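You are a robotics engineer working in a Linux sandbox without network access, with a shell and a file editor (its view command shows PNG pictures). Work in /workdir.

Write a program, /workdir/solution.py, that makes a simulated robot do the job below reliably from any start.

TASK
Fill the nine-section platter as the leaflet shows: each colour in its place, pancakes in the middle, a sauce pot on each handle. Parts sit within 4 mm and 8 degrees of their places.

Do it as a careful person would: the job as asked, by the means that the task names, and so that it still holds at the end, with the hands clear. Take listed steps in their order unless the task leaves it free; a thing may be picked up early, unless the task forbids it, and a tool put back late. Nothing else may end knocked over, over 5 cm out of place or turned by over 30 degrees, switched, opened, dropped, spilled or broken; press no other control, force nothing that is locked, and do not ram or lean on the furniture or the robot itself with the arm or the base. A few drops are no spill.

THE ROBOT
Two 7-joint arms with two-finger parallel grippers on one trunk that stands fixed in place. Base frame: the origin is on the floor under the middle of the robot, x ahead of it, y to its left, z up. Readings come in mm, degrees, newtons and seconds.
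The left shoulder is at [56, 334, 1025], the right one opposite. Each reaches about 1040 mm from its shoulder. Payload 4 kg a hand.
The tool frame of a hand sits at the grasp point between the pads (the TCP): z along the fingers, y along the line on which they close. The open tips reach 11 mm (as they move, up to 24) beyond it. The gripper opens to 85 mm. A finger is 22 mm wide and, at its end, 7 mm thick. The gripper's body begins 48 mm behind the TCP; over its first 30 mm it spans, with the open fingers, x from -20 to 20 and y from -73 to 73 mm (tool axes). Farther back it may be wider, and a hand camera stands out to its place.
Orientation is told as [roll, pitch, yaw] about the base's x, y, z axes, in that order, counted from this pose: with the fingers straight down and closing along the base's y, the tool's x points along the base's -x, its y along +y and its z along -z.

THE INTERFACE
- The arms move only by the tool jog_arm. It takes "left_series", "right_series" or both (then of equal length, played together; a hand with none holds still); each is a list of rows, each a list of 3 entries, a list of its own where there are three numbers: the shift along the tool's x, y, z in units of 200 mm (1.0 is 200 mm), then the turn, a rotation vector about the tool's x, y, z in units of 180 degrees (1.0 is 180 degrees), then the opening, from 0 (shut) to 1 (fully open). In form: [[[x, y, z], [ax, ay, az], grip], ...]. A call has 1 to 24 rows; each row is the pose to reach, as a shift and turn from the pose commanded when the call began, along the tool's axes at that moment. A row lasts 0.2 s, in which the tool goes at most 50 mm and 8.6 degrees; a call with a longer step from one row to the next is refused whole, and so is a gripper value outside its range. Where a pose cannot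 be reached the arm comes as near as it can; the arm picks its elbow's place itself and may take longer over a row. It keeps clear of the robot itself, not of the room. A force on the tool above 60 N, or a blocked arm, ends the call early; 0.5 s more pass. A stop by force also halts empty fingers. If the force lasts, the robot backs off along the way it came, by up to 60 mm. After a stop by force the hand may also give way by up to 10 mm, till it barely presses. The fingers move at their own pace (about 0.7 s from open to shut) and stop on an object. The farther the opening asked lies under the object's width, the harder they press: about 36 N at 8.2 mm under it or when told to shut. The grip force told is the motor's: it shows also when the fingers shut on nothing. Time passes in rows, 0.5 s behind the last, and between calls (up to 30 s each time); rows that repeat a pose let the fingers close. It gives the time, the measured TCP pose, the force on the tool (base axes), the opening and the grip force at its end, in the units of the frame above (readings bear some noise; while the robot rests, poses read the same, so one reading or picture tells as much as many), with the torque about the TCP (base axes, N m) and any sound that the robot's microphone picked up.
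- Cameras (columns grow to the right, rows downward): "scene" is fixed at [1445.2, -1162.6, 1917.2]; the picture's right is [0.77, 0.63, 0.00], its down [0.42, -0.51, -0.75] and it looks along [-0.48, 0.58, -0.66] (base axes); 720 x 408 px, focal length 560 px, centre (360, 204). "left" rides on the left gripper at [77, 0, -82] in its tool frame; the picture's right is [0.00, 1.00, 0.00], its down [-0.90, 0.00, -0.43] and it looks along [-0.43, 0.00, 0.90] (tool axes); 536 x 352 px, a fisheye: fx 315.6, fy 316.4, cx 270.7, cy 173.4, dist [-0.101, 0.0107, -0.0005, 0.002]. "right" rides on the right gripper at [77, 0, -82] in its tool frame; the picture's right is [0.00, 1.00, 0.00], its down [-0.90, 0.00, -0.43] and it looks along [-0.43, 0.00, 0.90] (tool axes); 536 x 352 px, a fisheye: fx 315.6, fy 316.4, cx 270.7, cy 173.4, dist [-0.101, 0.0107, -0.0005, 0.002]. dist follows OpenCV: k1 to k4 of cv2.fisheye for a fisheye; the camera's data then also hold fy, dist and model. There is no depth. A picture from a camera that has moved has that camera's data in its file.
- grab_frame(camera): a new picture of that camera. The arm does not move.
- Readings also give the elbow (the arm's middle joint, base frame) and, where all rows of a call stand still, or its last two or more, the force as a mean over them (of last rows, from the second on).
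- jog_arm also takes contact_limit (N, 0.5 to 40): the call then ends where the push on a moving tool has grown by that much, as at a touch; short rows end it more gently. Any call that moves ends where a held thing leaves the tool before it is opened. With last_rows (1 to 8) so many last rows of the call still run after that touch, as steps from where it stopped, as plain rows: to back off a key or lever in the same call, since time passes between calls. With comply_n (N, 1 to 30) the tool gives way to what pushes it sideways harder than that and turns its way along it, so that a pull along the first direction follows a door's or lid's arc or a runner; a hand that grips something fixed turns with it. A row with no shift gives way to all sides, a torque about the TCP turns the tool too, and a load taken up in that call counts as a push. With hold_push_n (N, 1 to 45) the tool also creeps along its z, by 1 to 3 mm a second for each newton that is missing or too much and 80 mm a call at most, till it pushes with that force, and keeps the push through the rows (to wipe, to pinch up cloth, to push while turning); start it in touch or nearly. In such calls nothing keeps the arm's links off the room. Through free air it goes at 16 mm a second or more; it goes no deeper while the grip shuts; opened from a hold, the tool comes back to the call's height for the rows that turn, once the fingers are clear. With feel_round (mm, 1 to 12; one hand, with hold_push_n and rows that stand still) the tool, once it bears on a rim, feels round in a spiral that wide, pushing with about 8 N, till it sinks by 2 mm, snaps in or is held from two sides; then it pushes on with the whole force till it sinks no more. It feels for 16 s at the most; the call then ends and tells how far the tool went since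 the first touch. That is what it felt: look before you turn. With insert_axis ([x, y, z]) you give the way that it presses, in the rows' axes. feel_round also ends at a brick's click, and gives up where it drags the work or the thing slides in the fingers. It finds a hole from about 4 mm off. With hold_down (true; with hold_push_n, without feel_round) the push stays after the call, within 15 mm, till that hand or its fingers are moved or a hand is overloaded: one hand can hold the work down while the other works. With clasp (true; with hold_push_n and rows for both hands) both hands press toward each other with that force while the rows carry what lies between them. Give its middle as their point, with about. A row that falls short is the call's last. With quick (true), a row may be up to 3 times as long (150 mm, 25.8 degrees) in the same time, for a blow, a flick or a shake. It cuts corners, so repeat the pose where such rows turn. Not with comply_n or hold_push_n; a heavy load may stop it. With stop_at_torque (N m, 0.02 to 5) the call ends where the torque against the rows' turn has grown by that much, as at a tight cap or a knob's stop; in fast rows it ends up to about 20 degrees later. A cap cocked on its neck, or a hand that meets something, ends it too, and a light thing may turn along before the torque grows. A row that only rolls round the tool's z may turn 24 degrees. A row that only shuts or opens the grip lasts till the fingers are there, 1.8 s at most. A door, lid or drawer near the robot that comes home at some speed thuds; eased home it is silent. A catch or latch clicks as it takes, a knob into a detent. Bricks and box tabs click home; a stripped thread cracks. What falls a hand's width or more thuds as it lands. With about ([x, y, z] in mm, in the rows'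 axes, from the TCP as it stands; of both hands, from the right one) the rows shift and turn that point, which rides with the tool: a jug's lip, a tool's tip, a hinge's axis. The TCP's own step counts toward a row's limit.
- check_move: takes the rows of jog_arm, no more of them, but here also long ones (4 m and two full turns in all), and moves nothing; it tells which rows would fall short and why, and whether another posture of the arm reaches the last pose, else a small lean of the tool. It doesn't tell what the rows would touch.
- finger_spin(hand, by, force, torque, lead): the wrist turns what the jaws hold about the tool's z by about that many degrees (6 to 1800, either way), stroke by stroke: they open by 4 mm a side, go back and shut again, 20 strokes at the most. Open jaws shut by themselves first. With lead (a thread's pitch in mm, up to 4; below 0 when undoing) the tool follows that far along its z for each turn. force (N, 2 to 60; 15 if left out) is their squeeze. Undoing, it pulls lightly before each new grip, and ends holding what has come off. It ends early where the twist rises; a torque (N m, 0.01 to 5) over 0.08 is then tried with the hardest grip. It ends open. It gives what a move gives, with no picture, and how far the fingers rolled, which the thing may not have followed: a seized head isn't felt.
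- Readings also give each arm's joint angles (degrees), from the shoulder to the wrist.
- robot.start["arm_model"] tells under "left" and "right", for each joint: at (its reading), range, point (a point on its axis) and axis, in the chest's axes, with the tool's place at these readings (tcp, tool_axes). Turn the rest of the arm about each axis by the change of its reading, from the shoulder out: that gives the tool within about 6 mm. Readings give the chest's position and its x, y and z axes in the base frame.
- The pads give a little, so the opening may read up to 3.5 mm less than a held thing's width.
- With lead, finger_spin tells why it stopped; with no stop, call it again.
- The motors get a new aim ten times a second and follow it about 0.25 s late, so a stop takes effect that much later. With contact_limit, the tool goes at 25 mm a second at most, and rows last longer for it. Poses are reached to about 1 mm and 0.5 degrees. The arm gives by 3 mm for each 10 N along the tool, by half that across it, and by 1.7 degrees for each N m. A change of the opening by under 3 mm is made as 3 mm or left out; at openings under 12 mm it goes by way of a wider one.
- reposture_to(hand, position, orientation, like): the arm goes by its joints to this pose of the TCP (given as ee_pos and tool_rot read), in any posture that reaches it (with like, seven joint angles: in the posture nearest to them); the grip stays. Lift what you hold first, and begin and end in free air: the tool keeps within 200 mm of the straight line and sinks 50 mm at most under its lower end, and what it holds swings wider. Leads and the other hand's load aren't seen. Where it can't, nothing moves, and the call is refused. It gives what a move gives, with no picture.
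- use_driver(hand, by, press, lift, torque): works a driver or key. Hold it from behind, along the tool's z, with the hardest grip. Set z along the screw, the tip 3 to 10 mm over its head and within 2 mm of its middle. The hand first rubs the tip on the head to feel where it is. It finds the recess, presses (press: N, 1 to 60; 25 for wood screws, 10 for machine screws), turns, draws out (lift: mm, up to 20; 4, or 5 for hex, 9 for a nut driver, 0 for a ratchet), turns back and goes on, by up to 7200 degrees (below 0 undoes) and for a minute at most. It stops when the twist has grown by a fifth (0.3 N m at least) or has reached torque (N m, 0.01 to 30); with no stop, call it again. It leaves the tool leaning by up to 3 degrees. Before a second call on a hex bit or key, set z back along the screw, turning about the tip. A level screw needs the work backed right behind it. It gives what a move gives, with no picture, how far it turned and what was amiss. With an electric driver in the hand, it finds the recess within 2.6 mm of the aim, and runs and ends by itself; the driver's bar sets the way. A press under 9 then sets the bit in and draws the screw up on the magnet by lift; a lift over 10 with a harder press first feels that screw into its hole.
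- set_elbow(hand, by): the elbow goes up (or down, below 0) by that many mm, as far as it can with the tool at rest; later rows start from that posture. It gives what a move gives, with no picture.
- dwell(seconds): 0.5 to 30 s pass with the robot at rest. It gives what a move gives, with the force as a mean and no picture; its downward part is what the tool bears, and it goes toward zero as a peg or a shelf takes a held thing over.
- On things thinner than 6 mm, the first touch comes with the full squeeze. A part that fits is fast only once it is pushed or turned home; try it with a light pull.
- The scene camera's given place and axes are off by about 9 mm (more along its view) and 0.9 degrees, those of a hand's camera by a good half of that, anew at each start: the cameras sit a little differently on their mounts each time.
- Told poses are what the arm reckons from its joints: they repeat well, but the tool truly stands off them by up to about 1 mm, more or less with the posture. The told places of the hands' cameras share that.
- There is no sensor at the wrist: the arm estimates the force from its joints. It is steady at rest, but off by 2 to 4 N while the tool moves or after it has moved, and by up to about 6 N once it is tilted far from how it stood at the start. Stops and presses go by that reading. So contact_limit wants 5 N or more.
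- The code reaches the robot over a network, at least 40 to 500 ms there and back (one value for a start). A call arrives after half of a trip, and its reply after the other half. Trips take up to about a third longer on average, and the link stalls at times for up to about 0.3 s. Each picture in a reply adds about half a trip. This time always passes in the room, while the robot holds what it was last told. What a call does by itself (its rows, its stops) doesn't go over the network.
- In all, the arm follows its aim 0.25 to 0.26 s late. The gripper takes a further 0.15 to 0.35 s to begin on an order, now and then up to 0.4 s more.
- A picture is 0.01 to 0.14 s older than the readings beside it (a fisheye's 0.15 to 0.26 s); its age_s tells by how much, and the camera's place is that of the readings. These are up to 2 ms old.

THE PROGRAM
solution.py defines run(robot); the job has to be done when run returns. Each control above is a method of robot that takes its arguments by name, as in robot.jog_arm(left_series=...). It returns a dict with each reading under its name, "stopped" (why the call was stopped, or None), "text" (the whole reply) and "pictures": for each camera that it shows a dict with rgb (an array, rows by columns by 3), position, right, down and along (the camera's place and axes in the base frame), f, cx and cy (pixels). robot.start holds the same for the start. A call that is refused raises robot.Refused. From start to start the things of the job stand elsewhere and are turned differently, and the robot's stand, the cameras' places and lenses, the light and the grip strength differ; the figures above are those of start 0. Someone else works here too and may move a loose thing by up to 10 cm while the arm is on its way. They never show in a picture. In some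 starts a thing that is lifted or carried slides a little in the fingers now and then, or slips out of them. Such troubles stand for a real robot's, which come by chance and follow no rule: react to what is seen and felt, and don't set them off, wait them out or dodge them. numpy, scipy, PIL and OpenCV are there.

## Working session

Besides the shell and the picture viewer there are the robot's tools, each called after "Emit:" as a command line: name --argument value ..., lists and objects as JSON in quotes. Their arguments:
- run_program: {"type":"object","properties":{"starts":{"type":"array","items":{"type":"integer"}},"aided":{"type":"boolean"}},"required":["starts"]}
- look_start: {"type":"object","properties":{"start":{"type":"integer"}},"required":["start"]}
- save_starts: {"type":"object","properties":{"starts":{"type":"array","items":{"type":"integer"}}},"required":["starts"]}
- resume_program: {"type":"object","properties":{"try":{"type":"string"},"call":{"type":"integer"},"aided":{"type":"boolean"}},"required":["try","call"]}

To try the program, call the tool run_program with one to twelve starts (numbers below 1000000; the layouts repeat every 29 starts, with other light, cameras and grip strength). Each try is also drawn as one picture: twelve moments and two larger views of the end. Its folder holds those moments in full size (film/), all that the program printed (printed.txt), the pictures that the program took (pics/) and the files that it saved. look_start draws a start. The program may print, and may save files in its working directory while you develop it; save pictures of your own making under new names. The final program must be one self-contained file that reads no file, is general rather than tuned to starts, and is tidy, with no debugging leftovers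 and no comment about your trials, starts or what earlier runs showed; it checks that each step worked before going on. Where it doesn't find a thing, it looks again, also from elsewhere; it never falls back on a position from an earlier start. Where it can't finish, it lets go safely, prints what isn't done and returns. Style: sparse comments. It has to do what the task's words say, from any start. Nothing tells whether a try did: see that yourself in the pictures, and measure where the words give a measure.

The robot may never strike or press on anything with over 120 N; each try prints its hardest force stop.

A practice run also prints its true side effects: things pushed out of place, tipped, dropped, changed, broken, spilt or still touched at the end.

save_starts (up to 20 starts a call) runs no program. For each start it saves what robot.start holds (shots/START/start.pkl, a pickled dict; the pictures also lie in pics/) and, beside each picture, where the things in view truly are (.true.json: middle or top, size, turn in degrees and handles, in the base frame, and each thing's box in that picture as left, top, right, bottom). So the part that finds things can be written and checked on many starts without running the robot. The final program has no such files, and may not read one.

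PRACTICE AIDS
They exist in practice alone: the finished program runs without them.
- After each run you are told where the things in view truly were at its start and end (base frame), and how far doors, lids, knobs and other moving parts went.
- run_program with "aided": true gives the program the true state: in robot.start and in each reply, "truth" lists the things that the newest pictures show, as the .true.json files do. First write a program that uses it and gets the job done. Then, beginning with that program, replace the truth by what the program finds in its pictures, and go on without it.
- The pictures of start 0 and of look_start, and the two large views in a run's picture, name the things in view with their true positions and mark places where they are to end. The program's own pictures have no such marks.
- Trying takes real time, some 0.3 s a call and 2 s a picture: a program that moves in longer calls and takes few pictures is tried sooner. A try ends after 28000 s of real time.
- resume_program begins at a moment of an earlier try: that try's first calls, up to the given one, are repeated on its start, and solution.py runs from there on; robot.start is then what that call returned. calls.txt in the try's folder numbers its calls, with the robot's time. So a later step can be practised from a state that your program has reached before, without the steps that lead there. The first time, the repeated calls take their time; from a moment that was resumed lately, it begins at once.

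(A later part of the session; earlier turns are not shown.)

```bash
cd /workdir && ls && wc -l dev/p*.py solution.py && cat dev/mk.sh && cat dev/p1.py
```

```text
__pycache__
dev
dev_bak_015
mont.py
pics
runs
shots
solution.py
start0
v
   552 dev/p1.py
   502 dev/p1_old.py
   328 dev/p2.py
   215 dev/p3.py
   785 dev/p4.py
  1938 solution.py
  4320 total
#!/bin/sh
cd /workdir; cat dev/p1.py dev/p2.py dev/p3.py dev/p4.py > solution.py
[ "$1" = final ] || cat dev/dbg.py >> solution.py
python3 -m py_compile solution.py && (python3 -m pyflakes solution.py 2>/dev/null; wc -l solution.py)
"""Fill the nine-section platter as its leaflet shows.

The hand cameras calibrate themselves on the fingers and the platter. All things are found by fitting
solid models to the edges in the pictures. Lengths are in mm, angles in degrees, poses are 4x4 matrices.
"""
import collections
import functools
import itertools

import cv2
import numpy as np
from scipy.ndimage import gaussian_filter1d, maximum_filter1d
from scipy.optimize import least_squares, linear_sum_assignment
from scipy.sparse import csr_matrix
from scipy.sparse.csgraph import dijkstra
from scipy.spatial import cKDTree
from scipy.spatial.transform import Rotation


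# ---------------------------------------------------------------- poses

def pose(p=(0, 0, 0), yaw=0.0, turn=(0, 0, 0)):
    T = np.eye(4)
    T[:3, :3] = (Rotation.from_rotvec(turn, degrees=True) * Rotation.from_euler('z', yaw, degrees=True)).as_matrix()
    T[:3, 3] = p
    return T


def inv(T):
    return np.linalg.inv(T)


def apply(T, points):
    return np.asarray(points) @ T[:3, :3].T + T[:3, 3]


def shifted(T, by):
    T = T.copy()
    T[:3, 3] += by
    return T


def raised(T, dz):
    return shifted(T, (0, 0, dz))


def between(A, B, share):
    step = inv(A) @ B
    return A @ pose(share * step[:3, 3], turn=share * rotvec(step))


def rotvec(T):
    return Rotation.from_matrix(T[:3, :3]).as_rotvec(degrees=True)


def yaw_and_lean(T):
    """Split the turn of T into a yaw and a following lean about a level axis."""
    axis = np.cross([0, 0, 1], T[:3, 2])
    lean = axis / max(np.linalg.norm(axis), 1e-9) * np.degrees(np.arccos(np.clip(T[2, 2], -1, 1)))
    level = pose(turn=-lean) @ T
    return np.degrees(np.arctan2(level[1, 0], level[0, 0])), lean


def yaw_of(T):
    return yaw_and_lean(T)[0]


def tilt_of(T):
    return np.linalg.norm(yaw_and_lean(T)[1])


def levelled(T):
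    return pose(T[:3, 3], yaw_of(T))


def wrap(angle, period=360.0):
    return (angle + period / 2) % period - period / 2


def heading(angle):
    return np.array([np.cos(np.radians(angle)), np.sin(np.radians(angle)), 0.0])


def apart(A, B):
    return np.linalg.norm(A[:2, 3] - B[:2, 3])


DOWN = np.diag([-1.0, 1.0, -1.0, 1.0])
CAMERA_MOUNT = pose((77, 0, -81.5), 90) @ pose(turn=(-25.5, 0, 0))


# ---------------------------------------------------------------- solid models

BLACK, RED, DARK_RED = (42, 40, 38), (150, 40, 35), (95, 14, 12)
LIGHT, GREY, GOLD, DARK_GOLD = (165, 163, 155), (60, 58, 58), (200, 170, 110), (140, 110, 60)
FOODS = {'beef': (94, 60, 41), 'egg yolk': (172, 143, 48), 'cucumber': (85, 122, 60),
         'red cabbage': (85, 45, 98), 'carrot': (168, 98, 38), 'mushroom': (53, 49, 48),
         'red pepper': (148, 43, 36), 'egg white': (160, 157, 149)}
SAUCES = {'mustard': (188, 159, 55), 'soy': (71, 52, 49)}
CENTRE, PANCAKES = 'eight-sided dish', 'pancakes'

COUNTER_HEIGHT = 850.0
PLATTER_FLOOR, SLOT_RADIUS, RING_RADIUS, CENTRE_FLOOR = 5.0, 58.5, 121.5, 31.0


def log_colour(rgb):
    return np.log(np.asarray(rgb, np.float32) + 20)


def ngon(apothem, n, centre=(0, 0)):
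    a = (np.arange(n) + 0.5) * 2 * np.pi / n
    return apothem / np.cos(np.pi / n) * np.c_[np.cos(a), np.sin(a)] + centre


def rect(xs, ys):
    (x0, x1), (y0, y1) = sorted(xs), sorted(ys)
    return np.array([[x0, y0], [x1, y0], [x1, y1], [x0, y1]], float)


def sides(polygon):
    along = np.roll(polygon, -1, 0) - polygon
    normals = along[:, ::-1] * (1, -1) / np.linalg.norm(along, axis=1)[:, None]
    return normals, (normals * polygon).sum(1)


def inset(polygon, by):
    n, d = sides(polygon)
    return np.array([np.linalg.solve([n[i - 1], n[i]], [d[i - 1] - by, d[i] - by]) for i in range(len(n))])


def outline(polygon, z, spacing):
    """Points along a level polygon, with their tangents."""
    points, tangents = [], []
    for a, b in zip(polygon, np.roll(polygon, -1, 0)):
        length = np.linalg.norm(b - a)
        n = max(1, int(round(length / spacing)))
        for f in (np.arange(n) + 1) / (n + 1):
            points.append([*(a + (b - a) * f), z])
            tangents.append([*((b - a) / length), 0])
    return np.array(points), np.array(tangents)


class Prism:
    def __init__(self, polygon, z0, z1):
        self.polygon, self.z0, self.z1 = polygon, z0, z1
        n, d = sides(polygon)
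        self.normals = np.vstack([np.c_[n, np.zeros(len(n))], (0, 0, 1), (0, 0, -1)])
        self.offsets = np.r_[d, z1, -z0]

    def cross(self, origin, rays):
        """Where rays enter, whether through the top, where they leave, whether through the bottom."""
        rate = rays @ self.normals.T + 1e-12
        t = (self.offsets - self.normals @ origin) / rate
        enter, leave = np.where(rate < 0, t, -np.inf), np.where(rate > 0, t, np.inf)
        top = len(self.polygon)
        return enter.max(1), enter.argmax(1) == top, leave.min(1), leave.argmin(1) == top + 1

    def planes(self, points):
        return points @ self.normals.T - self.offsets


class Cup:
    """An upright prism, hollow down to `floor` within `hollow`. Colours: wall, rim, lining, floor."""

    def __init__(self, polygon, z0, z1, colours, hollow=None, floor=None):
        self.outer = Prism(polygon, z0, z1)
        self.inner = None if hollow is None else Prism(hollow, floor, z1)
        self.colours = log_colour(colours if len(colours) == 4 else list(colours) + [colours[-1]] * (4 - len(colours)))
        self.middle = np.r_[polygon.mean(0), (z0 + z1) / 2]
        self.radius = np.hypot(np.linalg.norm(polygon - polygon.mean(0), axis=1).max(), (z1 - z0) / 2)

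    def cast(self, origin, rays):
        to = self.middle - origin
        near = np.flatnonzero(to @ to - (rays @ to) ** 2 < self.radius ** 2)
        t, top, leave, _ = self.outer.cross(origin, rays[near])
        hit, face = (t < leave) & (t > 0), top.astype(int)
        if self.inner is not None:
            enter, open_top, leave, bottom = self.inner.cross(origin, rays[near])
            inside = top & open_top & (enter < leave)
            t, face = np.where(inside, leave, t), np.where(inside, 2 + bottom, face)
        return near[hit], t[hit], self.colours[face[hit]]

    def distance(self, points):
        d = self.outer.planes(points)
        level, upright = d[:, :-2].max(1), d[:, -2:].max(1)
        d = np.where((level > 0) & (upright > 0), np.hypot(level, upright), np.maximum(level, upright))
        if self.inner is not None:
            d = np.maximum(d, -np.delete(self.inner.planes(points), -2, 1).max(1))
        return d

    def edges(self, spacing):
        o, i = self.outer, self.inner
        found = [outline(o.polygon, o.z1, spacing), outline(o.polygon, o.z0, spacing)]
        if i is not None:
            found.append(outline(i.polygon, i.z1, spacing))
            if i.z1 - i.z0 > 5:
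                found.append(outline(i.polygon, i.z0, 2 * spacing))
        if len(o.polygon) <= 8 and o.z1 - o.z0 > 10:
            points = np.array([[*corner, z] for corner in o.polygon for z in np.arange(o.z0 + 2, o.z1 - 1, spacing)])
            found.append((points, np.tile([0.0, 0, 1], (len(points), 1))))
        return found


class Body:
    """A rigid thing; its frame lies in the middle of its foot. `symmetry` is the least turn that changes nothing."""

    def __init__(self, name, kind, cups, symmetry=360, spacing=3.0, T=None):
        self.name, self.kind, self.cups, self.symmetry, self.T = name, kind, cups, symmetry, T
        self.height, self.held, self.grip = cups[0].outer.z1, False, None
        self.corners = np.array([(*xy, z) for cup in cups for xy in cup.outer.polygon for z in (0, cup.outer.z1)])
        self.radius = np.linalg.norm(self.corners[:, :2], axis=1).max()
        if spacing:
            self.points, self.tangents = (np.vstack(a) for a in zip(*[e for cup in cups for e in cup.edges(spacing)]))

    def at(self, T):
        other = object.__new__(Body)
        other.__dict__.update(self.__dict__, T=T)
        return other

    def distance(self, points):
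        local = apply(inv(self.T), points)
        return np.min([cup.distance(local) for cup in self.cups], 0)

    def settle(self, T):
        """Take a measured pose. A slight tilt is more likely an error than true."""
        top = pose((0, 0, self.height))
        self.T = T if tilt_of(T) > 5.5 else levelled(T @ top) @ inv(top)

    def top(self):
        return apply(self.T, self.corners)[:, 2].max()

    def foot(self):
        return apply(self.T, self.corners)[:, 2].min()

    def extent(self):
        return np.linalg.norm(self.corners @ self.T[:2, :3].T, axis=1).max()

    def turned_over(self):
        """The body filling the same room with its top and bottom changed round."""
        return self.at(self.T @ pose((0, 0, self.height + self.cups[0].outer.z0), turn=(180, 0, 0)))


def make_platter():
    cups = [Cup(ngon(93, 8), 0, 22, [BLACK, BLACK, DARK_RED, RED], ngon(88, 8), PLATTER_FLOOR)]
    for s in (1, -1):
        ring = (s * RING_RADIUS, 0)
        cups.append(Cup(rect((s * 92, s * 150), (-30.7, 30.7)), 0, 4.5, [BLACK]))
        cups.append(Cup(ngon(26, 28, ring), 4.5, 15.5, [DARK_RED, RED, DARK_RED, BLACK], ngon(21.8, 28, ring), 5))
    return Body('platter', 'platter', cups, 180, 6.0)


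def make_stack(width=45.5):
    """The pancakes, which a grip squeezes to an oval."""
    return Body(PANCAKES, 'stack', [Cup(ngon(22.75, 48) * (1, width / 45.5), 3, 26, [(178, 164, 128)])], 0)


def make_parts():
    wedge = np.array([[-28.4, -11.9], [28.4, -35.4], [28.4, 35.4], [-28.4, 11.9]])
    parts = [Body(name, 'wedge', [Cup(wedge, 1.8, 34, [BLACK, RED, DARK_RED, food], inset(wedge, 2.1), 31)])
             for name, food in FOODS.items()]
    parts.append(Body(CENTRE, 'centre',
                      [Cup(ngon(29, 8), 1.2, 46, [BLACK, BLACK, DARK_RED, RED], ngon(26, 8), CENTRE_FLOOR)], 45))
    parts.append(make_stack())
    parts += [Body(name, 'pot', [Cup(ngon(20.9, 36), 1.6, 29, [DARK_GOLD, GOLD, GOLD, sauce], ngon(18.6, 36), 27)], 0)
              for name, sauce in SAUCES.items()]
    return {part.name: part for part in parts}


@functools.lru_cache(None)
def rests(part):
    """How a part can lie on level ground, in groups by how far it is from upright."""
    def lying_on(normal):
        T = pose(turn=Rotation.align_vectors([(0, 0, -1)], [normal])[0].as_rotvec(degrees=True))
        return shifted(T, (*(-T[:2, 2] * part.height / 2), -part.at(T).foot()))

    sideways, farther = [(1, 0, 0), (-1, 0, 0)], [(0, 0, 1)]
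    if part.kind == 'wedge':
        sideways, farther = part.cups[0].outer.normals[[0, 2]], farther + [(1, 0, 0)]
    return [[lying_on(normal) for normal in group] for group in ([(0, 0, -1)], sideways, farther)]


def finger_tip(gap):
    """How far the tips reach beyond the TCP: they swing forward as they close."""
    return np.sqrt(57.5 ** 2 - (gap / 2 - 5.5) ** 2) - 33


def hand_boxes(gap):
    """The hand in the tool frame as (x range, y range, z range): pads, their holders, linkages, body, camera."""
    g, tip = gap / 2, finger_tip(gap)
    finger = [((-11, 11), (g, g + 7), (tip - 37.5, tip)),
              ((-8, 8), (g + 7, g + 14), (tip - 38, tip - 5)),
              ((-16, 16), (g, g + 31), (tip - 58, tip - 37))]
    boxes = [(x, (s * y[0], s * y[1]), z) for x, y, z in finger for s in (1, -1)]
    return boxes + [((-20, 20), (-70, 70), (-95, -48)), ((-46, 46), (-46, 46), (-260, -85)),
                    ((46, 100), (-24, 24), (-170, -66))]


def make_hand(gap, T):
    return Body('hand', 'hand', [Cup(rect(x, y), *z, [GREY]) for x, y, z in hand_boxes(gap)[:6]], spacing=0, T=T)


def make_pads(gap, T):
    """The pads with their rounded ends, and those of their edges that stand out against what lies below."""
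    g, end, corner = gap / 2 - 0.1, finger_tip(gap) - 1.3, finger_tip(gap) - 4.55
    cups = [Cup(rect(xs, (s * g, s * (g + 7.4))), end - 36, z, [GREY])
            for s in (1, -1) for xs, z in (((-10.6, 11), corner), ((-7, 6), end))]
    body = Body('hand', 'hand', cups, spacing=0, T=T)
    lines = [((-5.5, g, end), (5, g, end), 12), ((11, g + 1.5, corner), (11, g + 6, corner), 12),
             ((-10.6, g, end - 7), (-10.6, g, end - 29), 14)]
    points = np.vstack([np.linspace(a, b, n) for a, b, n in lines])
    tangents = np.vstack([np.tile(np.subtract(b, a) / np.linalg.norm(np.subtract(b, a)), (n, 1)) for a, b, n in lines])
    body.points, body.tangents = (np.vstack([a, a * (1, -1, 1)]) for a in (points, tangents))
    return body


def cast(bodies, origin, rays):
    """Distance and log colour of what each ray meets first."""
    depth, colour = np.full(len(rays), np.inf), np.tile(log_colour(LIGHT), (len(rays), 1))
    for body in bodies:
        o, d = apply(inv(body.T), origin), rays @ body.T[:3, :3]
        for cup in body.cups:
            i, t, c = cup.cast(o, d)
            nearer = t < depth[i]
            depth[i[nearer]], colour[i[nearer]] = t[nearer], c[nearer]
    return depth, colour


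# ---------------------------------------------------------------- pictures

class View:
    """A picture from a hand's camera. The camera's mount and white balance are those of `arm` at the time of use."""

    def __init__(self, arm, picture, tool, gap):
        self.arm, self.tool, self.gap = arm, tool, gap
        self.rgb = np.asarray(picture['rgb'], np.float32)
        self.focal = np.array([picture['f'], picture.get('fy', picture['f'])])
        self.centre = np.array([picture['cx'], picture['cy']])
        self.lens = np.r_[np.asarray(picture['dist'])[::-1], 1]
        self.hand, self.mask = make_hand(gap, tool), None

    def balance(self):
        """Gains that turn the counter's colour into LIGHT."""
        return (np.array(LIGHT) / self.arm.white).astype(np.float32)

    def camera(self):
        return self.tool @ self.arm.mount

    def project(self, points, camera=None):
        q = apply(inv(self.camera() if camera is None else camera), points)
        r = np.hypot(q[..., 0], q[..., 1]) + 1e-9
        angle = np.arctan2(r, q[..., 2])
        return q[..., :2] * (angle * np.polyval(self.lens, angle ** 2) / r)[..., None] * self.focal + self.centre

    def rays(self, uv):
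        q = (uv - self.centre) / self.focal
        angle = r = np.linalg.norm(q, axis=1) + 1e-9
        for _ in range(10):
            angle = r / np.polyval(self.lens, angle ** 2)
        camera = self.camera()
        return camera[:3, 3], np.c_[q * (np.sin(angle) / r)[:, None], np.cos(angle)] @ camera[:3, :3].T

    def inside(self, uv, margin=5):
        size = np.array(self.rgb.shape[1::-1])
        return (((uv > margin) & (uv < size - 1 - margin)).all(-1)
                & (np.linalg.norm(uv - size / 2, axis=-1) < 0.565 * size[0]))

    def sample(self, uv):
        return cv2.remap(self.rgb, uv.astype(np.float32), None, cv2.INTER_LINEAR, borderMode=cv2.BORDER_REPLICATE)

    def open_pixels(self):
        """Mask of the pixels that the hand leaves free."""
        if self.mask is None:
            self.mask = self.unhidden([self.hand])
        return self.mask

    def unhidden(self, bodies):
        h, w = self.rgb.shape[:2]
        uv = np.stack(np.meshgrid(np.arange(1.5, w, 4), np.arange(1.5, h, 4)), -1)
        free = np.isinf(cast(bodies, *self.rays(uv.reshape(-1, 2)))[0]).reshape(uv.shape[:2]) & self.inside(uv, 1)
        return cv2.resize(cv2.erode(free.astype(np.uint8), np.ones((3, 3))), (w, h), interpolation=cv2.INTER_NEAREST)

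    def shows(self, body):
        """Whether most of a body's outline is in the picture and free of the hand."""
        uv = self.project(apply(body.T, body.points)).astype(np.float32)
        return np.mean(cv2.remap(self.open_pixels(), uv[None], None, cv2.INTER_NEAREST)) > 0.7

    def background(self):
        """The colour of the brighter half of the picture, which is mostly counter."""
        pixels = self.rgb[::4, ::4][self.open_pixels()[::4, ::4] > 0]
        return np.median(pixels[pixels.min(1) >= np.median(pixels.min(1))], 0)

    def from_above(self, xs, ys, z):
        """The level plane z as a map, indexed [x, y], and where the picture shows it."""
        uv = self.project(np.stack(np.broadcast_arrays(xs[:, None], ys[None], z), -1)).astype(np.float32)
        return self.sample(uv), cv2.remap(self.open_pixels(), uv, None, cv2.INTER_NEAREST) > 0


# ---------------------------------------------------------------- fitting models to edges

class Edges:
    """The visible edge points of a body in one view, and how well each fits when moved across its edge."""
    STEP = 0.5

    def __init__(self, view, body, others, reach):
        points = apply(body.T, body.points)
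        uv = view.project(points)
        along = view.project(points + 0.5 * body.tangents @ body.T[:3, :3].T) - uv
        along /= np.linalg.norm(along, axis=1)[:, None] + 1e-9
        across = along[:, ::-1] * (1, -1)
        i = np.flatnonzero(view.inside(uv))

        probes = uv[i, None] + across[i, None] * np.array([-1.2, -0.4, 0.4, 1.2])[:, None]
        origin, rays = view.rays(probes.reshape(-1, 2))
        depth, colour = cast([body] + others, origin, rays)
        depth, colour = depth.reshape(-1, 4), colour.reshape(-1, 4, 3)
        away = np.linalg.norm(points[i] - origin, axis=1)[:, None]
        change = colour[:, 2] - colour[:, 1]
        change = change - 0.6 * change.mean(1, keepdims=True)
        contrast = np.linalg.norm(change, axis=1)
        keep = ((np.abs(depth[:, 1:3] - away).min(1) < 2.5) & ((depth[:, 1:3] - away).min(1) > -4) & (contrast > 0.1)
                & (colour[:, 0] == colour[:, 1]).all(1) & (colour[:, 2] == colour[:, 3]).all(1))
        if body.kind != 'hand':
            wide = uv[i, None] + across[i, None] * np.array([-4, 4])[:, None]
            keep &= np.isinf(cast([view.hand], *view.rays(wide.reshape(-1, 2)))[0]).reshape(-1, 2).all(1)
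        i, change, contrast = i[keep], change[keep], contrast[keep]
        self.view, self.local, self.uv, self.across = view, body.points[i], uv[i], across[i]
        self.offsets = np.arange(-reach - 2, reach + 2.01, self.STEP)
        self.response = np.zeros((len(i), len(self.offsets)))
        if len(i):
            line = self.uv[:, None] + self.across[:, None] * self.offsets[:, None]
            profile = sum(view.sample(line + k * along[i, None]) for k in (-1.5, 0, 1.5)) / 3
            slope = gaussian_filter1d(profile, 1.3, axis=1, order=1) / (gaussian_filter1d(profile, 6, axis=1) + 20)
            slope *= 3 / self.STEP
            # Glare and shade can turn an edge either way, so any edge counts, and one as foreseen counts more.
            either = np.linalg.norm(slope - 0.6 * slope.mean(2, keepdims=True), axis=2)
            foreseen = (slope * (change / contrast[:, None])[:, None]).sum(2) / np.minimum(0.5 * contrast, 0.35)[:, None]
            self.response = np.maximum(0.92 * np.tanh(either / 0.06), foreseen)

    def moves(self, T):
        return ((self.view.project(apply(T, self.local)) - self.uv) * self.across).sum(1)

    def peaks(self, around, width):
        """For each point the best edge near the offset `around`, and its strength from 0 to 1."""
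        r, rows = self.response, np.arange(len(self.response))
        is_peak = np.zeros(r.shape, bool)
        is_peak[:, 1:-1] = (r[:, 1:-1] >= r[:, :-2]) & (r[:, 1:-1] > r[:, 2:])
        merit = is_peak * np.sqrt(r) * np.exp(-0.5 * ((self.offsets - around[:, None]) / width) ** 2)
        k = np.clip(merit.argmax(1), 1, r.shape[1] - 2)
        a, b, c = r[rows, k - 1], r[rows, k], r[rows, k + 1]
        fine = np.clip(0.5 * (a - c) / np.minimum(a - 2 * b + c, -1e-9), -0.5, 0.5)
        return self.offsets[k] + fine * self.STEP, np.clip(b * 1.3 - 0.3, 0, 1) * is_peak[rows, k]


class Fit:
    """The pose of a body that best explains the edges in some views.

    `spread` says how far off the body's present pose may be: mm along and degrees about the axes of `frame`.
    `quality` is the share of its visible edges that were found, `count` their number.
    """

    def __init__(self, body, views, others, spread, frame=None):
        self.start, self.spread = body.T, np.maximum(np.asarray(spread, float), 1e-3)
        self.axes = np.eye(3) if frame is None else frame[:3, :3]
        self.pivot = apply(body.T, (0, 0, body.height * (body.kind != 'hand')))
        if body.symmetry == 0 and frame is None and tilt_of(body.T) < 30:
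            self.spread[5] = 1e-3
        self.T, self.quality, self.count, self.edges = body.T, 0.0, 0, []
        x = np.zeros(6)
        distance = min(np.linalg.norm(view.camera()[:3, 3] - self.pivot) for view in views)
        slack = self.spread[:3].max() + np.radians(self.spread[3:].max()) * body.radius * 0.5
        for search, reach in ((1.0, 4 + 2.5 * slack * 320 / distance), (0.25, 6), (0, 3)):
            self.edges = [Edges(view, body.at(self.posed(x)), others, int(min(reach, 45))) for view in views]
            self.edges = [e for e in self.edges if len(e.uv)]
            self.count = sum(len(e.uv) for e in self.edges)
            if self.count < 12:
                self.quality = 0.0
                return
            J = np.stack([np.concatenate([e.moves(self.posed(x + 0.05 * d)) for e in self.edges]) / 0.05
                          for d in np.eye(6)], 1)
            results = [self.refine(J, x, step) for step in (self.search(J, x, search) if search else [np.zeros(6)])]
            x, self.quality, self.matches = max(results, key=lambda result: result[1] - self.penalty(result[0]))
        self.T = self.posed(x)

    def posed(self, x):
        return pose(self.pivot + self.axes @ x[:3], turn=self.axes @ x[3:]) @ pose(-self.pivot) @ self.start

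    def penalty(self, x):
        return 0.007 * ((x / self.spread) ** 2).sum(-1)

    def search(self, J, x, scale):
        """A few good and unlike steps from x, by ever finer random tries."""
        response = np.minimum(np.vstack([e.response for e in self.edges]), 1).astype(np.float32)
        rows, middle = np.arange(len(response)), (response.shape[1] - 1) / 2
        random = np.random.default_rng(0)
        best = np.zeros((1, 6))
        for width, share, n in ((7, 1.0, 2400), (5, 0.3, 1500), (3, 0.1, 900)):
            tries = best[np.arange(n) % len(best)] + random.normal(size=(n, 6)) * self.spread * share * scale
            tries = np.vstack([best, tries])
            moves = (tries @ J.T).astype(np.float32)
            near = gaussian_filter1d(maximum_filter1d(response, width, axis=1), width / 4, axis=1)
            near[:, [0, -1]] = 0
            k = np.clip(np.rint(moves / Edges.STEP + middle).astype(int), 0, response.shape[1] - 1)
            order, kept = np.argsort(self.penalty(x + tries) - near[rows, k].mean(1))[:300], []
            while len(order) and len(kept) < 12:
                kept.append(order[0])
                order = order[np.abs(moves[order] - moves[order[0]]).mean(1) > 0.7]
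            best = tries[kept]
        return best[:8]

    def refine(self, J, x, step):
        splits = np.cumsum([len(e.uv) for e in self.edges])[:-1]
        prior = np.diag(4 / self.spread ** 2)
        for width in (1.6, 1.2, 0.9, 0.8):
            matches = [e.peaks(now, width) for e, now in zip(self.edges, np.split(J @ step, splits))]
            offset, strength = (np.concatenate(a) for a in zip(*matches))
            for _ in range(2):
                weight = strength / (1 + ((offset - J @ step) / (0.7 * width)) ** 2) ** 2
                step = np.linalg.solve(J.T @ (J * weight[:, None]) + prior, J.T @ (weight * offset) - prior @ x)
        return x + step, float(np.mean(strength / (1 + (offset - J @ step) ** 4))), matches

    def found_edges(self):
        """Per view: points of the body, where their edge was seen, the edge's normal and a weight."""
        return [(e.view, e.local, e.uv + e.across * offset[:, None], e.across, np.sqrt(strength))
                for e, (offset, strength) in zip(self.edges, self.matches)]


def calibrate(arm, views, platter):
    """Correct the camera's mount from views of the fingers and the platter; gives the platter's pose or None."""
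    T = platter.T
    for shift, turn in ((6.0, 0.6), (0.7, 0.2)):
        pads = [Fit(make_pads(v.gap, v.tool), [v], [], [shift] * 3 + [turn] * 3, v.tool) for v in views]
        plates = [Fit(platter.at(T), [v], [], [1.2 * shift] * 3 + [turn, turn, 4 * turn]) for v in views]
        pads, plates = ([f.found_edges()[0] for f in fits if f.quality > 0.4] for fits in (pads, plates))
        if not pads or len(plates) < 2:
            return None

        def unpack(x, base=T):
            return pose(x[:3]) @ pose(CAMERA_MOUNT[:3, 3], turn=x[3:6]) @ pose(-CAMERA_MOUNT[:3, 3]) @ CAMERA_MOUNT, \
                pose(base[:3, 3] + x[6:9], yaw_of(base) + x[9])

        def errors(x):
            mount, plate = unpack(x)
            out = [x[:6] / (12, 12, 12, 1, 1, 1)]
            for group, on_hand in ((pads, True), (plates, False)):
                for view, local, uv, across, weight in group:
                    seen = view.project(apply(view.tool if on_hand else plate, local), view.tool @ mount)
                    out.append(((seen - uv) * across).sum(1) * weight)
            return np.concatenate(out)

        x = least_squares(errors, np.zeros(10), loss='soft_l1', f_scale=1.0).x
        arm.mount, T = unpack(least_squares(errors, x, loss='cauchy', f_scale=0.6).x)
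    return T
```

```bash
cd /workdir && cat dev/p2.py
```

```text
# ---------------------------------------------------------------- finding things

REDDER, DARKER, YELLOWER = np.array([[1, -1, 0], [0, -0.5, 0], [1.2, 1.2, -2.4]], np.float32)
COLOUR_LIMIT = {'platter': np.inf, 'wedge': 0.6, 'centre': np.inf, 'stack': 0.65, 'pot': 1.0}
QUALITY_LIMIT = {'platter': 0.6, 'wedge': 0.62, 'centre': 0.62, 'stack': 0.54, 'pot': 0.52}


def search_pattern(body):
    """What shows a body from above: height, map cell, polygons and the colour changes met on entering them."""
    cup = body.cups[0]
    if body.kind == 'platter':
        return 11, 4.0, [c.outer.polygon for c in body.cups if len(c.outer.polygon) <= 8], [DARKER]
    if body.kind == 'wedge':
        return body.height, 1.5, [cup.outer.polygon], [REDDER]
    if body.kind == 'centre':
        return body.height, 1.5, [cup.inner.polygon], [REDDER]
    if body.kind == 'pot':
        return body.height, 1.5, [ngon(19.7, 24)], [DARKER, YELLOWER]
    return body.height, 1.5, [ngon(22.5, 24)], [-DARKER, YELLOWER]


def proposals(view, body, ground, most):
    """Poses at which the outline of an upright body matches the picture, the best first."""
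    height, cell, polygons, changes = search_pattern(body)
    camera = view.camera()
    middle = camera[:3, 3] + camera[:3, 2] * (ground - camera[2, 3]) / camera[2, 2]
    xs, ys = (middle[k] + np.arange(-270, 270, cell) for k in (0, 1))
    rgb, seen = view.from_above(xs, ys, ground + height)
    colour = cv2.GaussianBlur(log_colour(rgb * view.balance()), (0, 0), 0.6)
    slopes = [np.gradient(colour @ change) for change in changes]
    found = [outline(polygon, 0, 4 * cell) for polygon in polygons]
    points, tangents = (np.vstack(a)[:, :2] for a in zip(*found))
    inward = np.degrees(np.arctan2(tangents[:, 0], -tangents[:, 1]))

    pad, responses = int(body.radius / cell) + 2, []
    for angle in np.radians(np.arange(0, 360, 15)):
        c, s = np.float32([np.cos(angle), np.sin(angle)])
        r = np.max([gx * c + gy * s - 0.7 * np.abs(gy * c - gx * s) for gx, gy in slopes], 0)
        r = cv2.blur(cv2.dilate(np.clip(r / 0.06 - 0.15, 0, 1), np.ones((3, 3))), (2, 2))
        responses.append(np.pad(np.where(seen, r, np.float32(0.2)), pad))
    yaws, scores = np.arange(0, max(body.symmetry, 1), 7.5), []
    for yaw in yaws:
        cells = np.rint(points @ pose(yaw=yaw)[:2, :2].T / cell + 0.5).astype(int) + pad
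        bins = np.rint((inward + yaw) / 15).astype(int) % 24
        scores.append(sum(responses[b][i:i + len(xs), j:j + len(ys)] for b, (i, j) in zip(bins, cells)) / len(cells))
    score, turn, poses = np.max(scores, 0), np.argmax(scores, 0), []
    while len(poses) < most and score.max() > 0.5:
        i, j = np.unravel_index(score.argmax(), score.shape)
        poses.append(pose((xs[i], ys[j], ground), yaws[turn[i, j]]))
        score[np.hypot(xs[:, None] - xs[i], ys - ys[j]) < 0.4 * body.radius] = 0
    return poses


def colour_gap(a, b):
    """How much two log colours differ; brightness counts less than hue."""
    change = a - b
    return float(np.linalg.norm(change - 0.6 * change.mean()))


def top_colours(view, body, others, spacing):
    """Log colours on rings round the middle of a body's top; None if too little of it shows."""
    cup = body.cups[0]
    top = cup.outer if cup.inner is None else cup.inner
    flat = np.vstack([outline(top.polygon * k, body.height - 1, spacing)[0] for k in (0.3, 0.5, 0.7)])
    points = apply(body.T, flat)
    uv = view.project(points)
    origin, rays = view.rays(uv)
    shown = view.inside(uv) & (cast(others + [view.hand], origin, rays)[0] > np.linalg.norm(points - origin, axis=1))
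    return log_colour(view.sample(uv[shown, None])[:, 0] * view.balance()) if shown.mean() >= 0.4 else None


def colour_gaps(view, body, others, kin):
    """For each of `kin`, how far the top of `body` is from its colour; None if too little of it shows."""
    colours = top_colours(view, body, others, 4)
    if colours is None:
        return None
    grain = 10 * np.abs(np.diff(colours.mean(1))).mean() if body.kind in ('pot', 'stack') else 0
    return {k.name: colour_gap(np.median(colours, 0), k.cups[0].colours[3]) + grain for k in kin}


class Sighting:
    """A thing seen in a view; `gaps` tells how badly its colour suits each name."""

    def __init__(self, view, fit, gaps):
        self.T, self.quality, self.gaps = fit.T, fit.quality, gaps
        self.weight = fit.quality ** 2 / np.linalg.norm(view.camera()[:3, 3] - fit.T[:3, 3]) ** 2


def sightings(views, kin, others, ground):
    """All upright things of one kind that the views show, each once."""
    found = []
    for view in views:
        for T in proposals(view, kin[0], ground, 2 * len(kin) + 3):
            gaps = colour_gaps(view, kin[0].at(T), others, kin)
            if gaps is None or min(gaps.values()) > COLOUR_LIMIT[kin[0].kind]:
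                continue
            body = min(kin, key=lambda k: gaps[k.name]).at(T)
            slack = 6 if body.kind == 'platter' else 2.5
            fit = Fit(body, [view], others, [slack, slack, 1.2 * slack, 0.5, 0.5, 3.5])
            if fit.quality > QUALITY_LIMIT[body.kind] and fit.count > 0.25 * len(body.points):
                found.append(Sighting(view, fit, gaps))
    distinct = []
    while found:
        best = max(found, key=lambda s: s.weight)
        same = [s for s in found if apart(s.T, best.T) < kin[0].radius]
        best.gaps = {name: np.mean([s.gaps[name] for s in same]) for name in best.gaps}
        found = [s for s in found if s not in same]
        distinct.append(best)
    return distinct


class Counter:
    """A map of where the counter is bare: things on it and its own border show as edges in most views."""
    CELL = 2.0

    def __init__(self, views, ground, platter):
        self.xs, self.ys = np.arange(200, 1000, self.CELL), np.arange(-700, 800, self.CELL)
        cells = np.stack(np.broadcast_arrays(self.xs[:, None], self.ys[None], ground), -1)
        votes, looks = np.zeros((2, *cells.shape[:2]))
        for view in views:
            uv = view.project(cells).astype(np.float32)
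            free = cv2.erode(view.unhidden([view.hand, platter]), np.ones((11, 11)))
            offset = cells - view.camera()[:3, 3]
            seen = (cv2.remap(free, uv, None, cv2.INTER_NEAREST) > 0) & (np.hypot(*offset.T[:2]).T < -1.3 * offset[..., 2])
            red = cv2.GaussianBlur(log_colour(view.sample(uv)[..., 0]), (0, 0), 0.7)
            sharp = np.hypot(*np.gradient(red - cv2.GaussianBlur(red, (0, 0), 3))) > 0.022
            votes += seen & (cv2.dilate((sharp & seen).astype(np.uint8), np.ones((3, 3))) > 0)
            looks += seen
        taken = np.where(looks > 0, votes >= 0.5 * looks, self.footprint(platter, platter.T, 45) == 0)
        taken &= self.footprint(platter, platter.T, 12) == 0
        _, labels, stats, _ = cv2.connectedComponentsWithStats(taken.astype(np.uint8))
        self.taken = taken & (stats[labels, cv2.CC_STAT_AREA] > 60)

    def footprint(self, body, T, margin):
        mask = np.zeros((len(self.xs), len(self.ys)), np.uint8)
        for cup in body.cups:
            corners = apply(T, [(*xy, z) for xy in inset(cup.outer.polygon, -margin) for z in (0, cup.outer.z1)])
            cells = np.rint((corners[:, [1, 0]] - (self.ys[0], self.xs[0])) / self.CELL).astype(np.int32)
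            cv2.fillPoly(mask, [cv2.convexHull(cells)], 1)
        return mask


# ---------------------------------------------------------------- finding what fell

class Traces:
    """The edges in a view that the known things don't account for, by their direction."""
    BINS = 8

    def __init__(self, view, others, middle):
        self.view, self.origin = view, view.camera()[:3, 3]
        self.slope = view.project(middle + np.eye(3)) - view.project(middle)
        h, w = view.rgb.shape[:2]
        uv = np.stack(np.meshgrid(np.arange(0.5, w, 2), np.arange(0.5, h, 2)), -1)
        depth, foreseen = (a.reshape(*uv.shape[:2], -1).repeat(2, 0).repeat(2, 1)[:h, :w]
                           for a in cast(others, *view.rays(uv.reshape(-1, 2))))
        self.depth = np.where(view.open_pixels() > 0, depth[..., 0], 0)
        shreds = np.any([(foreseen == log_colour(food)).all(2) for food in FOODS.values()], 0)

        known = np.zeros((self.BINS, h, w), np.uint8)
        for body in others:
            points = apply(body.T, body.points)
            pixels, bins, shown = self.place(points, body.tangents @ body.T[:3, :3].T)
            for k in (-1, 0, 1):
                known[(bins[shown] + k) % self.BINS, pixels[shown, 1], pixels[shown, 0]] = 1
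        colour = cv2.GaussianBlur(log_colour(view.rgb), (0, 0), 0.9)
        gy, gx = np.gradient(colour - 0.6 * colour.mean(2, keepdims=True), axis=(0, 1))
        self.strength = np.zeros((self.BINS, h, w), np.float32)
        for k, angle in enumerate(np.arange(self.BINS) * np.pi / self.BINS):
            c, s = np.float32([np.cos(angle), np.sin(angle)])
            r = np.linalg.norm(gy * c - gx * s, axis=2) - 1.2 * np.linalg.norm(gx * c + gy * s, axis=2)
            r = np.clip(r / np.where(shreds, 0.09, 0.035) - 0.2, 0, 1) - 0.3
            self.strength[k] = np.where(cv2.dilate(known[k], np.ones((9, 9))) > 0, np.minimum(r, 0.1), r)

    def place(self, points, tangents):
        """The pixels of edge points, their direction bins, and whether they would show."""
        uv, along = self.view.project(points), tangents @ self.slope
        pixels = np.clip(uv + 0.5, 0, np.array(self.depth.shape[::-1]) - 1).astype(int)
        bins = np.rint(np.arctan2(along[..., 1], along[..., 0]) * self.BINS / np.pi).astype(int) % self.BINS
        away = np.linalg.norm(points - self.origin, axis=-1)
        return pixels, bins, self.depth[pixels[..., 1], pixels[..., 0]] > away - 8

    def widened(self, width):
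        return np.array([cv2.blur(cv2.dilate(r, np.ones((width, width))), (width, width)) for r in self.strength])


def fallen_poses(part, views, others, ground):
    """Poses, however tilted, in which the part would rest on what is there, by how well they account for stray edges."""
    middle, random = np.r_[part.T[:2, 3], ground], np.random.default_rng(0)
    traces = [Traces(view, others, middle + (0, 0, 30)) for view in views]
    cells = np.stack(np.meshgrid(*[np.arange(-200, 201, 2.0)] * 2, -1e5, indexing='ij'), -1).reshape(-1, 3)
    rays = cells / np.linalg.norm(cells, axis=1)[:, None]
    relief = np.maximum(1e5 + cast(others, middle + (0, 0, 1e5), rays)[0] * rays[:, 2], 0).reshape(201, 201) + ground

    outer, core = part.cups[0].outer, np.array([0, 0, part.height / 2])
    bounds = np.abs(outer.planes(part.points)) < 0.01
    i = np.flatnonzero(bounds.sum(1) > 1)
    i = i[np.linspace(0, len(i) - 1, 48).astype(int)]
    local, tangents, bounds = part.points[i] - core, part.tangents[i], bounds[i].T.astype(float)

    def clearance(points):
        cell = np.clip((points[..., :2] - middle[:2]) / 2 + 100.5, 0, 200).astype(int)
        return (points[..., 2] - relief[cell[..., 0], cell[..., 1]]).min(1)

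    def scores(p, R, maps):
        points, along = local @ R.transpose(0, 2, 1) + p[:, None], tangents @ R.transpose(0, 2, 1)
        total = -0.02 * np.maximum(np.abs(clearance(points) - 3) - 6, 0)
        for trace, strength in zip(traces, maps):
            pixels, bins, shown = trace.place(points, along)
            facing = np.einsum('ni,nij->nj', trace.origin - p, R) @ outer.normals.T > outer.offsets - outer.normals @ core
            total += (strength[bins, pixels[..., 1], pixels[..., 0]] * (shown & (facing @ bounds > 0))).mean(1) / len(maps)
        return total

    def shaken(R, angle):
        return Rotation.from_rotvec(random.normal(0, angle, (len(R), 3)), degrees=True).as_matrix() @ R

    n, lying = 100000, np.array([T[:3, :3] for group in rests(part) for T in group])
    R = Rotation.from_euler('z', random.uniform(0, 360, (n, 1)), degrees=True).as_matrix() @ random.choice(lying, n)
    R[::2] = shaken(R[::2], 30)
    p = middle + random.normal(0, (38, 38, 0), (n, 3))
    p[:, 2] += 2 - clearance(local @ R.transpose(0, 2, 1) + p[:, None])
    for width, keep, brood, shift in ((11, 1000, 1, 0), (9, 300, 40, 4), (7, 100, 80, 3), (5, 40, 150, 2), (3, 40, 200, 1)):
        maps, p, R = [trace.widened(width) for trace in traces], p.repeat(brood, 0), R.repeat(brood, 0)
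        p, R = p + random.normal(0, shift, p.shape), shaken(R, 2.2 * shift)
        score = np.concatenate([scores(p[k:k + 4000], R[k:k + 4000], maps) for k in range(0, len(p), 4000)])
        best = score.reshape(-1, brood).argmax(1) + np.arange(0, len(p), brood)
        best = best[np.argsort(-score[best])[:keep]]
        p, R, score = p[best], R[best], score[best]
    found = {}
    for position, turn, merit in zip(p, R, score):
        T = np.vstack([np.c_[turn, position - turn @ core], (0, 0, 0, 1)])
        if all(np.abs(outer.planes(apply(inv(other) @ T, local + core)).max(1)).mean() > 1.5 for other in found.values()):
            found[merit] = T
    return found


def right_way_up(part, views, others):
    """The part as it is or turned over, by which end looks more like its top: filled, and with shreds in a wedge."""
    def evidence(body):
        total = 0.1 * body.T[2, 2]
        for view in views if body.kind != 'stack' else ():
            sight = view.camera()[:3, 3] - apply(body.T, (0, 0, body.height))
            facing, colours = sight @ body.T[:3, 2] / np.linalg.norm(sight), top_colours(view, body, others, 1.5)
            if facing > 0.18 and colours is not None:
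                bottom, top = (colour_gap(np.median(colours, 0), body.cups[0].colours[k]) for k in (0, 3))
                grain = np.median(np.abs(np.diff(colours.mean(1)))) - 0.016 if body.kind == 'wedge' else 0
                total += facing * (np.clip(bottom - top, -0.3, 0.3) + np.clip(30 * grain, -0.4, 0.4))
        return total

    return max(part, part.turned_over(), key=evidence)


# ---------------------------------------------------------------- the leaflet

class Leaflet:
    """The leaflet as one view shows it. Its frame lies in the drawing's middle: x to the right, y up the sheet."""
    APOTHEM, HANDLE, POT, MIDDLE = 122.5, (198.0, 40.5), 160.5, 134.5

    def __init__(self, view, ground):
        self.view, self.ground = view, ground
        self.open = view.open_pixels()
        light = log_colour(view.rgb).min(2)
        dark, paper = self.border(3.5), self.border(-4.5)
        body = np.vstack([self.border(d) for d in (3.5, 14, 25)])
        around = np.vstack([self.border(d) for d in (-4.5, -9)])
        camera = view.camera()[:3, 3]
        grid = np.meshgrid(camera[0] + np.arange(150, 480, 14), camera[1] + np.arange(-260, 261, 14),
                           np.arange(-30, 31, 10), 29, 0)
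        tries, random = np.stack(grid, -1).reshape(-1, 5).astype(float), np.random.default_rng(0)
        for blur, inner, outer, share in ((4, body[::4], around[::3], 1), (3, body[::2], around[::2], 0.6),
                                          (1.5, dark, paper, 0.35), (1, dark, paper, 0.2), (1, dark, paper, 0.1)):
            soft = cv2.GaussianBlur(light, (0, 0), blur)
            low, high = self.values(soft, tries, inner), self.values(soft, tries, outer)
            score = np.nan_to_num(high - light.mean()).mean(1) - np.nan_to_num(low - light.mean()).mean(1)
            best = tries[np.argsort(-score)[:8]]
            tries = np.vstack([best, np.repeat(best, 150, 0) + random.normal(size=(1200, 5)) * (8, 8, 5, 3, 6) * share])
        self.T = self.frames(best[:1])[0]
        low, high = (self.values(light, best[:1], points)[0] for points in (dark, paper))
        self.quality = float(np.mean(high - low > 0.5))

    def border(self, depth):
        """Points that lie `depth` inside the drawing's outline."""
        length, half = np.subtract(self.HANDLE, depth)
        points = [heading(a) * (self.APOTHEM - depth) + heading(a + 90) * t
                  for a in (45, 90, 135, 225, 270, 315) for t in np.linspace(-40, 40, 9)]
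        for s in (1, -1):
            points += [(s * x, k * half, 0) for x in np.linspace(135, 190, 7) for k in (1, -1)]
            points += [(s * length, y, 0) for y in np.linspace(-32, 32, 7)]
        return np.array(points)

    def frames(self, states):
        """States are x and y of the drawing's middle, yaw, backward lean and rise."""
        T = np.tile(np.eye(4), (len(states), 1, 1))
        T[:, :3, :3] = Rotation.from_euler('xz', np.c_[90 - states[:, 3], states[:, 2] - 90], degrees=True).as_matrix()
        T[:, :3, 3] = np.c_[states[:, :2], self.ground + states[:, 4] + self.MIDDLE * np.cos(np.radians(states[:, 3]))]
        return T

    def values(self, image, states, points):
        T = self.frames(states)
        uv = self.view.project(points @ T[:, :3, :3].transpose(0, 2, 1) + T[:, None, :3, 3]).astype(np.float32)
        return np.where(cv2.remap(self.open, uv, None, cv2.INTER_NEAREST) > 0,
                        cv2.remap(image, uv, None, cv2.INTER_LINEAR), np.nan)

    def colour(self, points):
        return np.median(self.view.sample(self.view.project(apply(self.T, points))[:, None])[:, 0], 0)

    def layout(self):
        """Each part's place in the platter's frame, or None where the colours are in doubt."""
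        white = 190 / self.colour(self.border(-7))
        places = {CENTRE: pose((0, 0, PLATTER_FLOOR)), PANCAKES: pose((0, 0, PLATTER_FLOOR + CENTRE_FLOOR))}
        section = [(r, t * r, 0) for r in np.linspace(50, 108, 12) for t in np.linspace(-0.3, 0.3, 9)]
        pot = [(self.POT, 0, 0) + heading(a) * r for a in range(0, 360, 15) for r in (14, 20, 26)]
        for colours, patch, radius in ((FOODS, section, SLOT_RADIUS), (SAUCES, pot, RING_RADIUS)):
            turns = [pose(yaw=a) for a in np.arange(len(colours)) * 360 / len(colours)]
            seen = [log_colour(self.colour(apply(turn, patch)) * white) for turn in turns]
            cost = np.array([[colour_gap(s, log_colour(c)) for s in seen] for c in colours.values()])
            order = linear_sum_assignment(cost)[1]
            own, swapped = np.diag(cost[:, order]), cost[:, order] + cost[:, order].T
            loss = (swapped - own - own[:, None])[~np.eye(len(own), dtype=bool)]
            if own.mean() > 0.45 or loss.min() < 0.05:
                return None
            places.update({name: turns[k] @ pose((radius, 0, PLATTER_FLOOR)) for name, k in zip(colours, order)})
        return places

    def obstacle(self):
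        cups = [Cup(rect((-213, 213), (-135, 168)), -8, 4, [LIGHT]), Cup(rect((-130, 130), (-135, 100)), -130, 0, [LIGHT])]
        return Body('leaflet', 'leaflet', cups, spacing=0, T=self.T)
```

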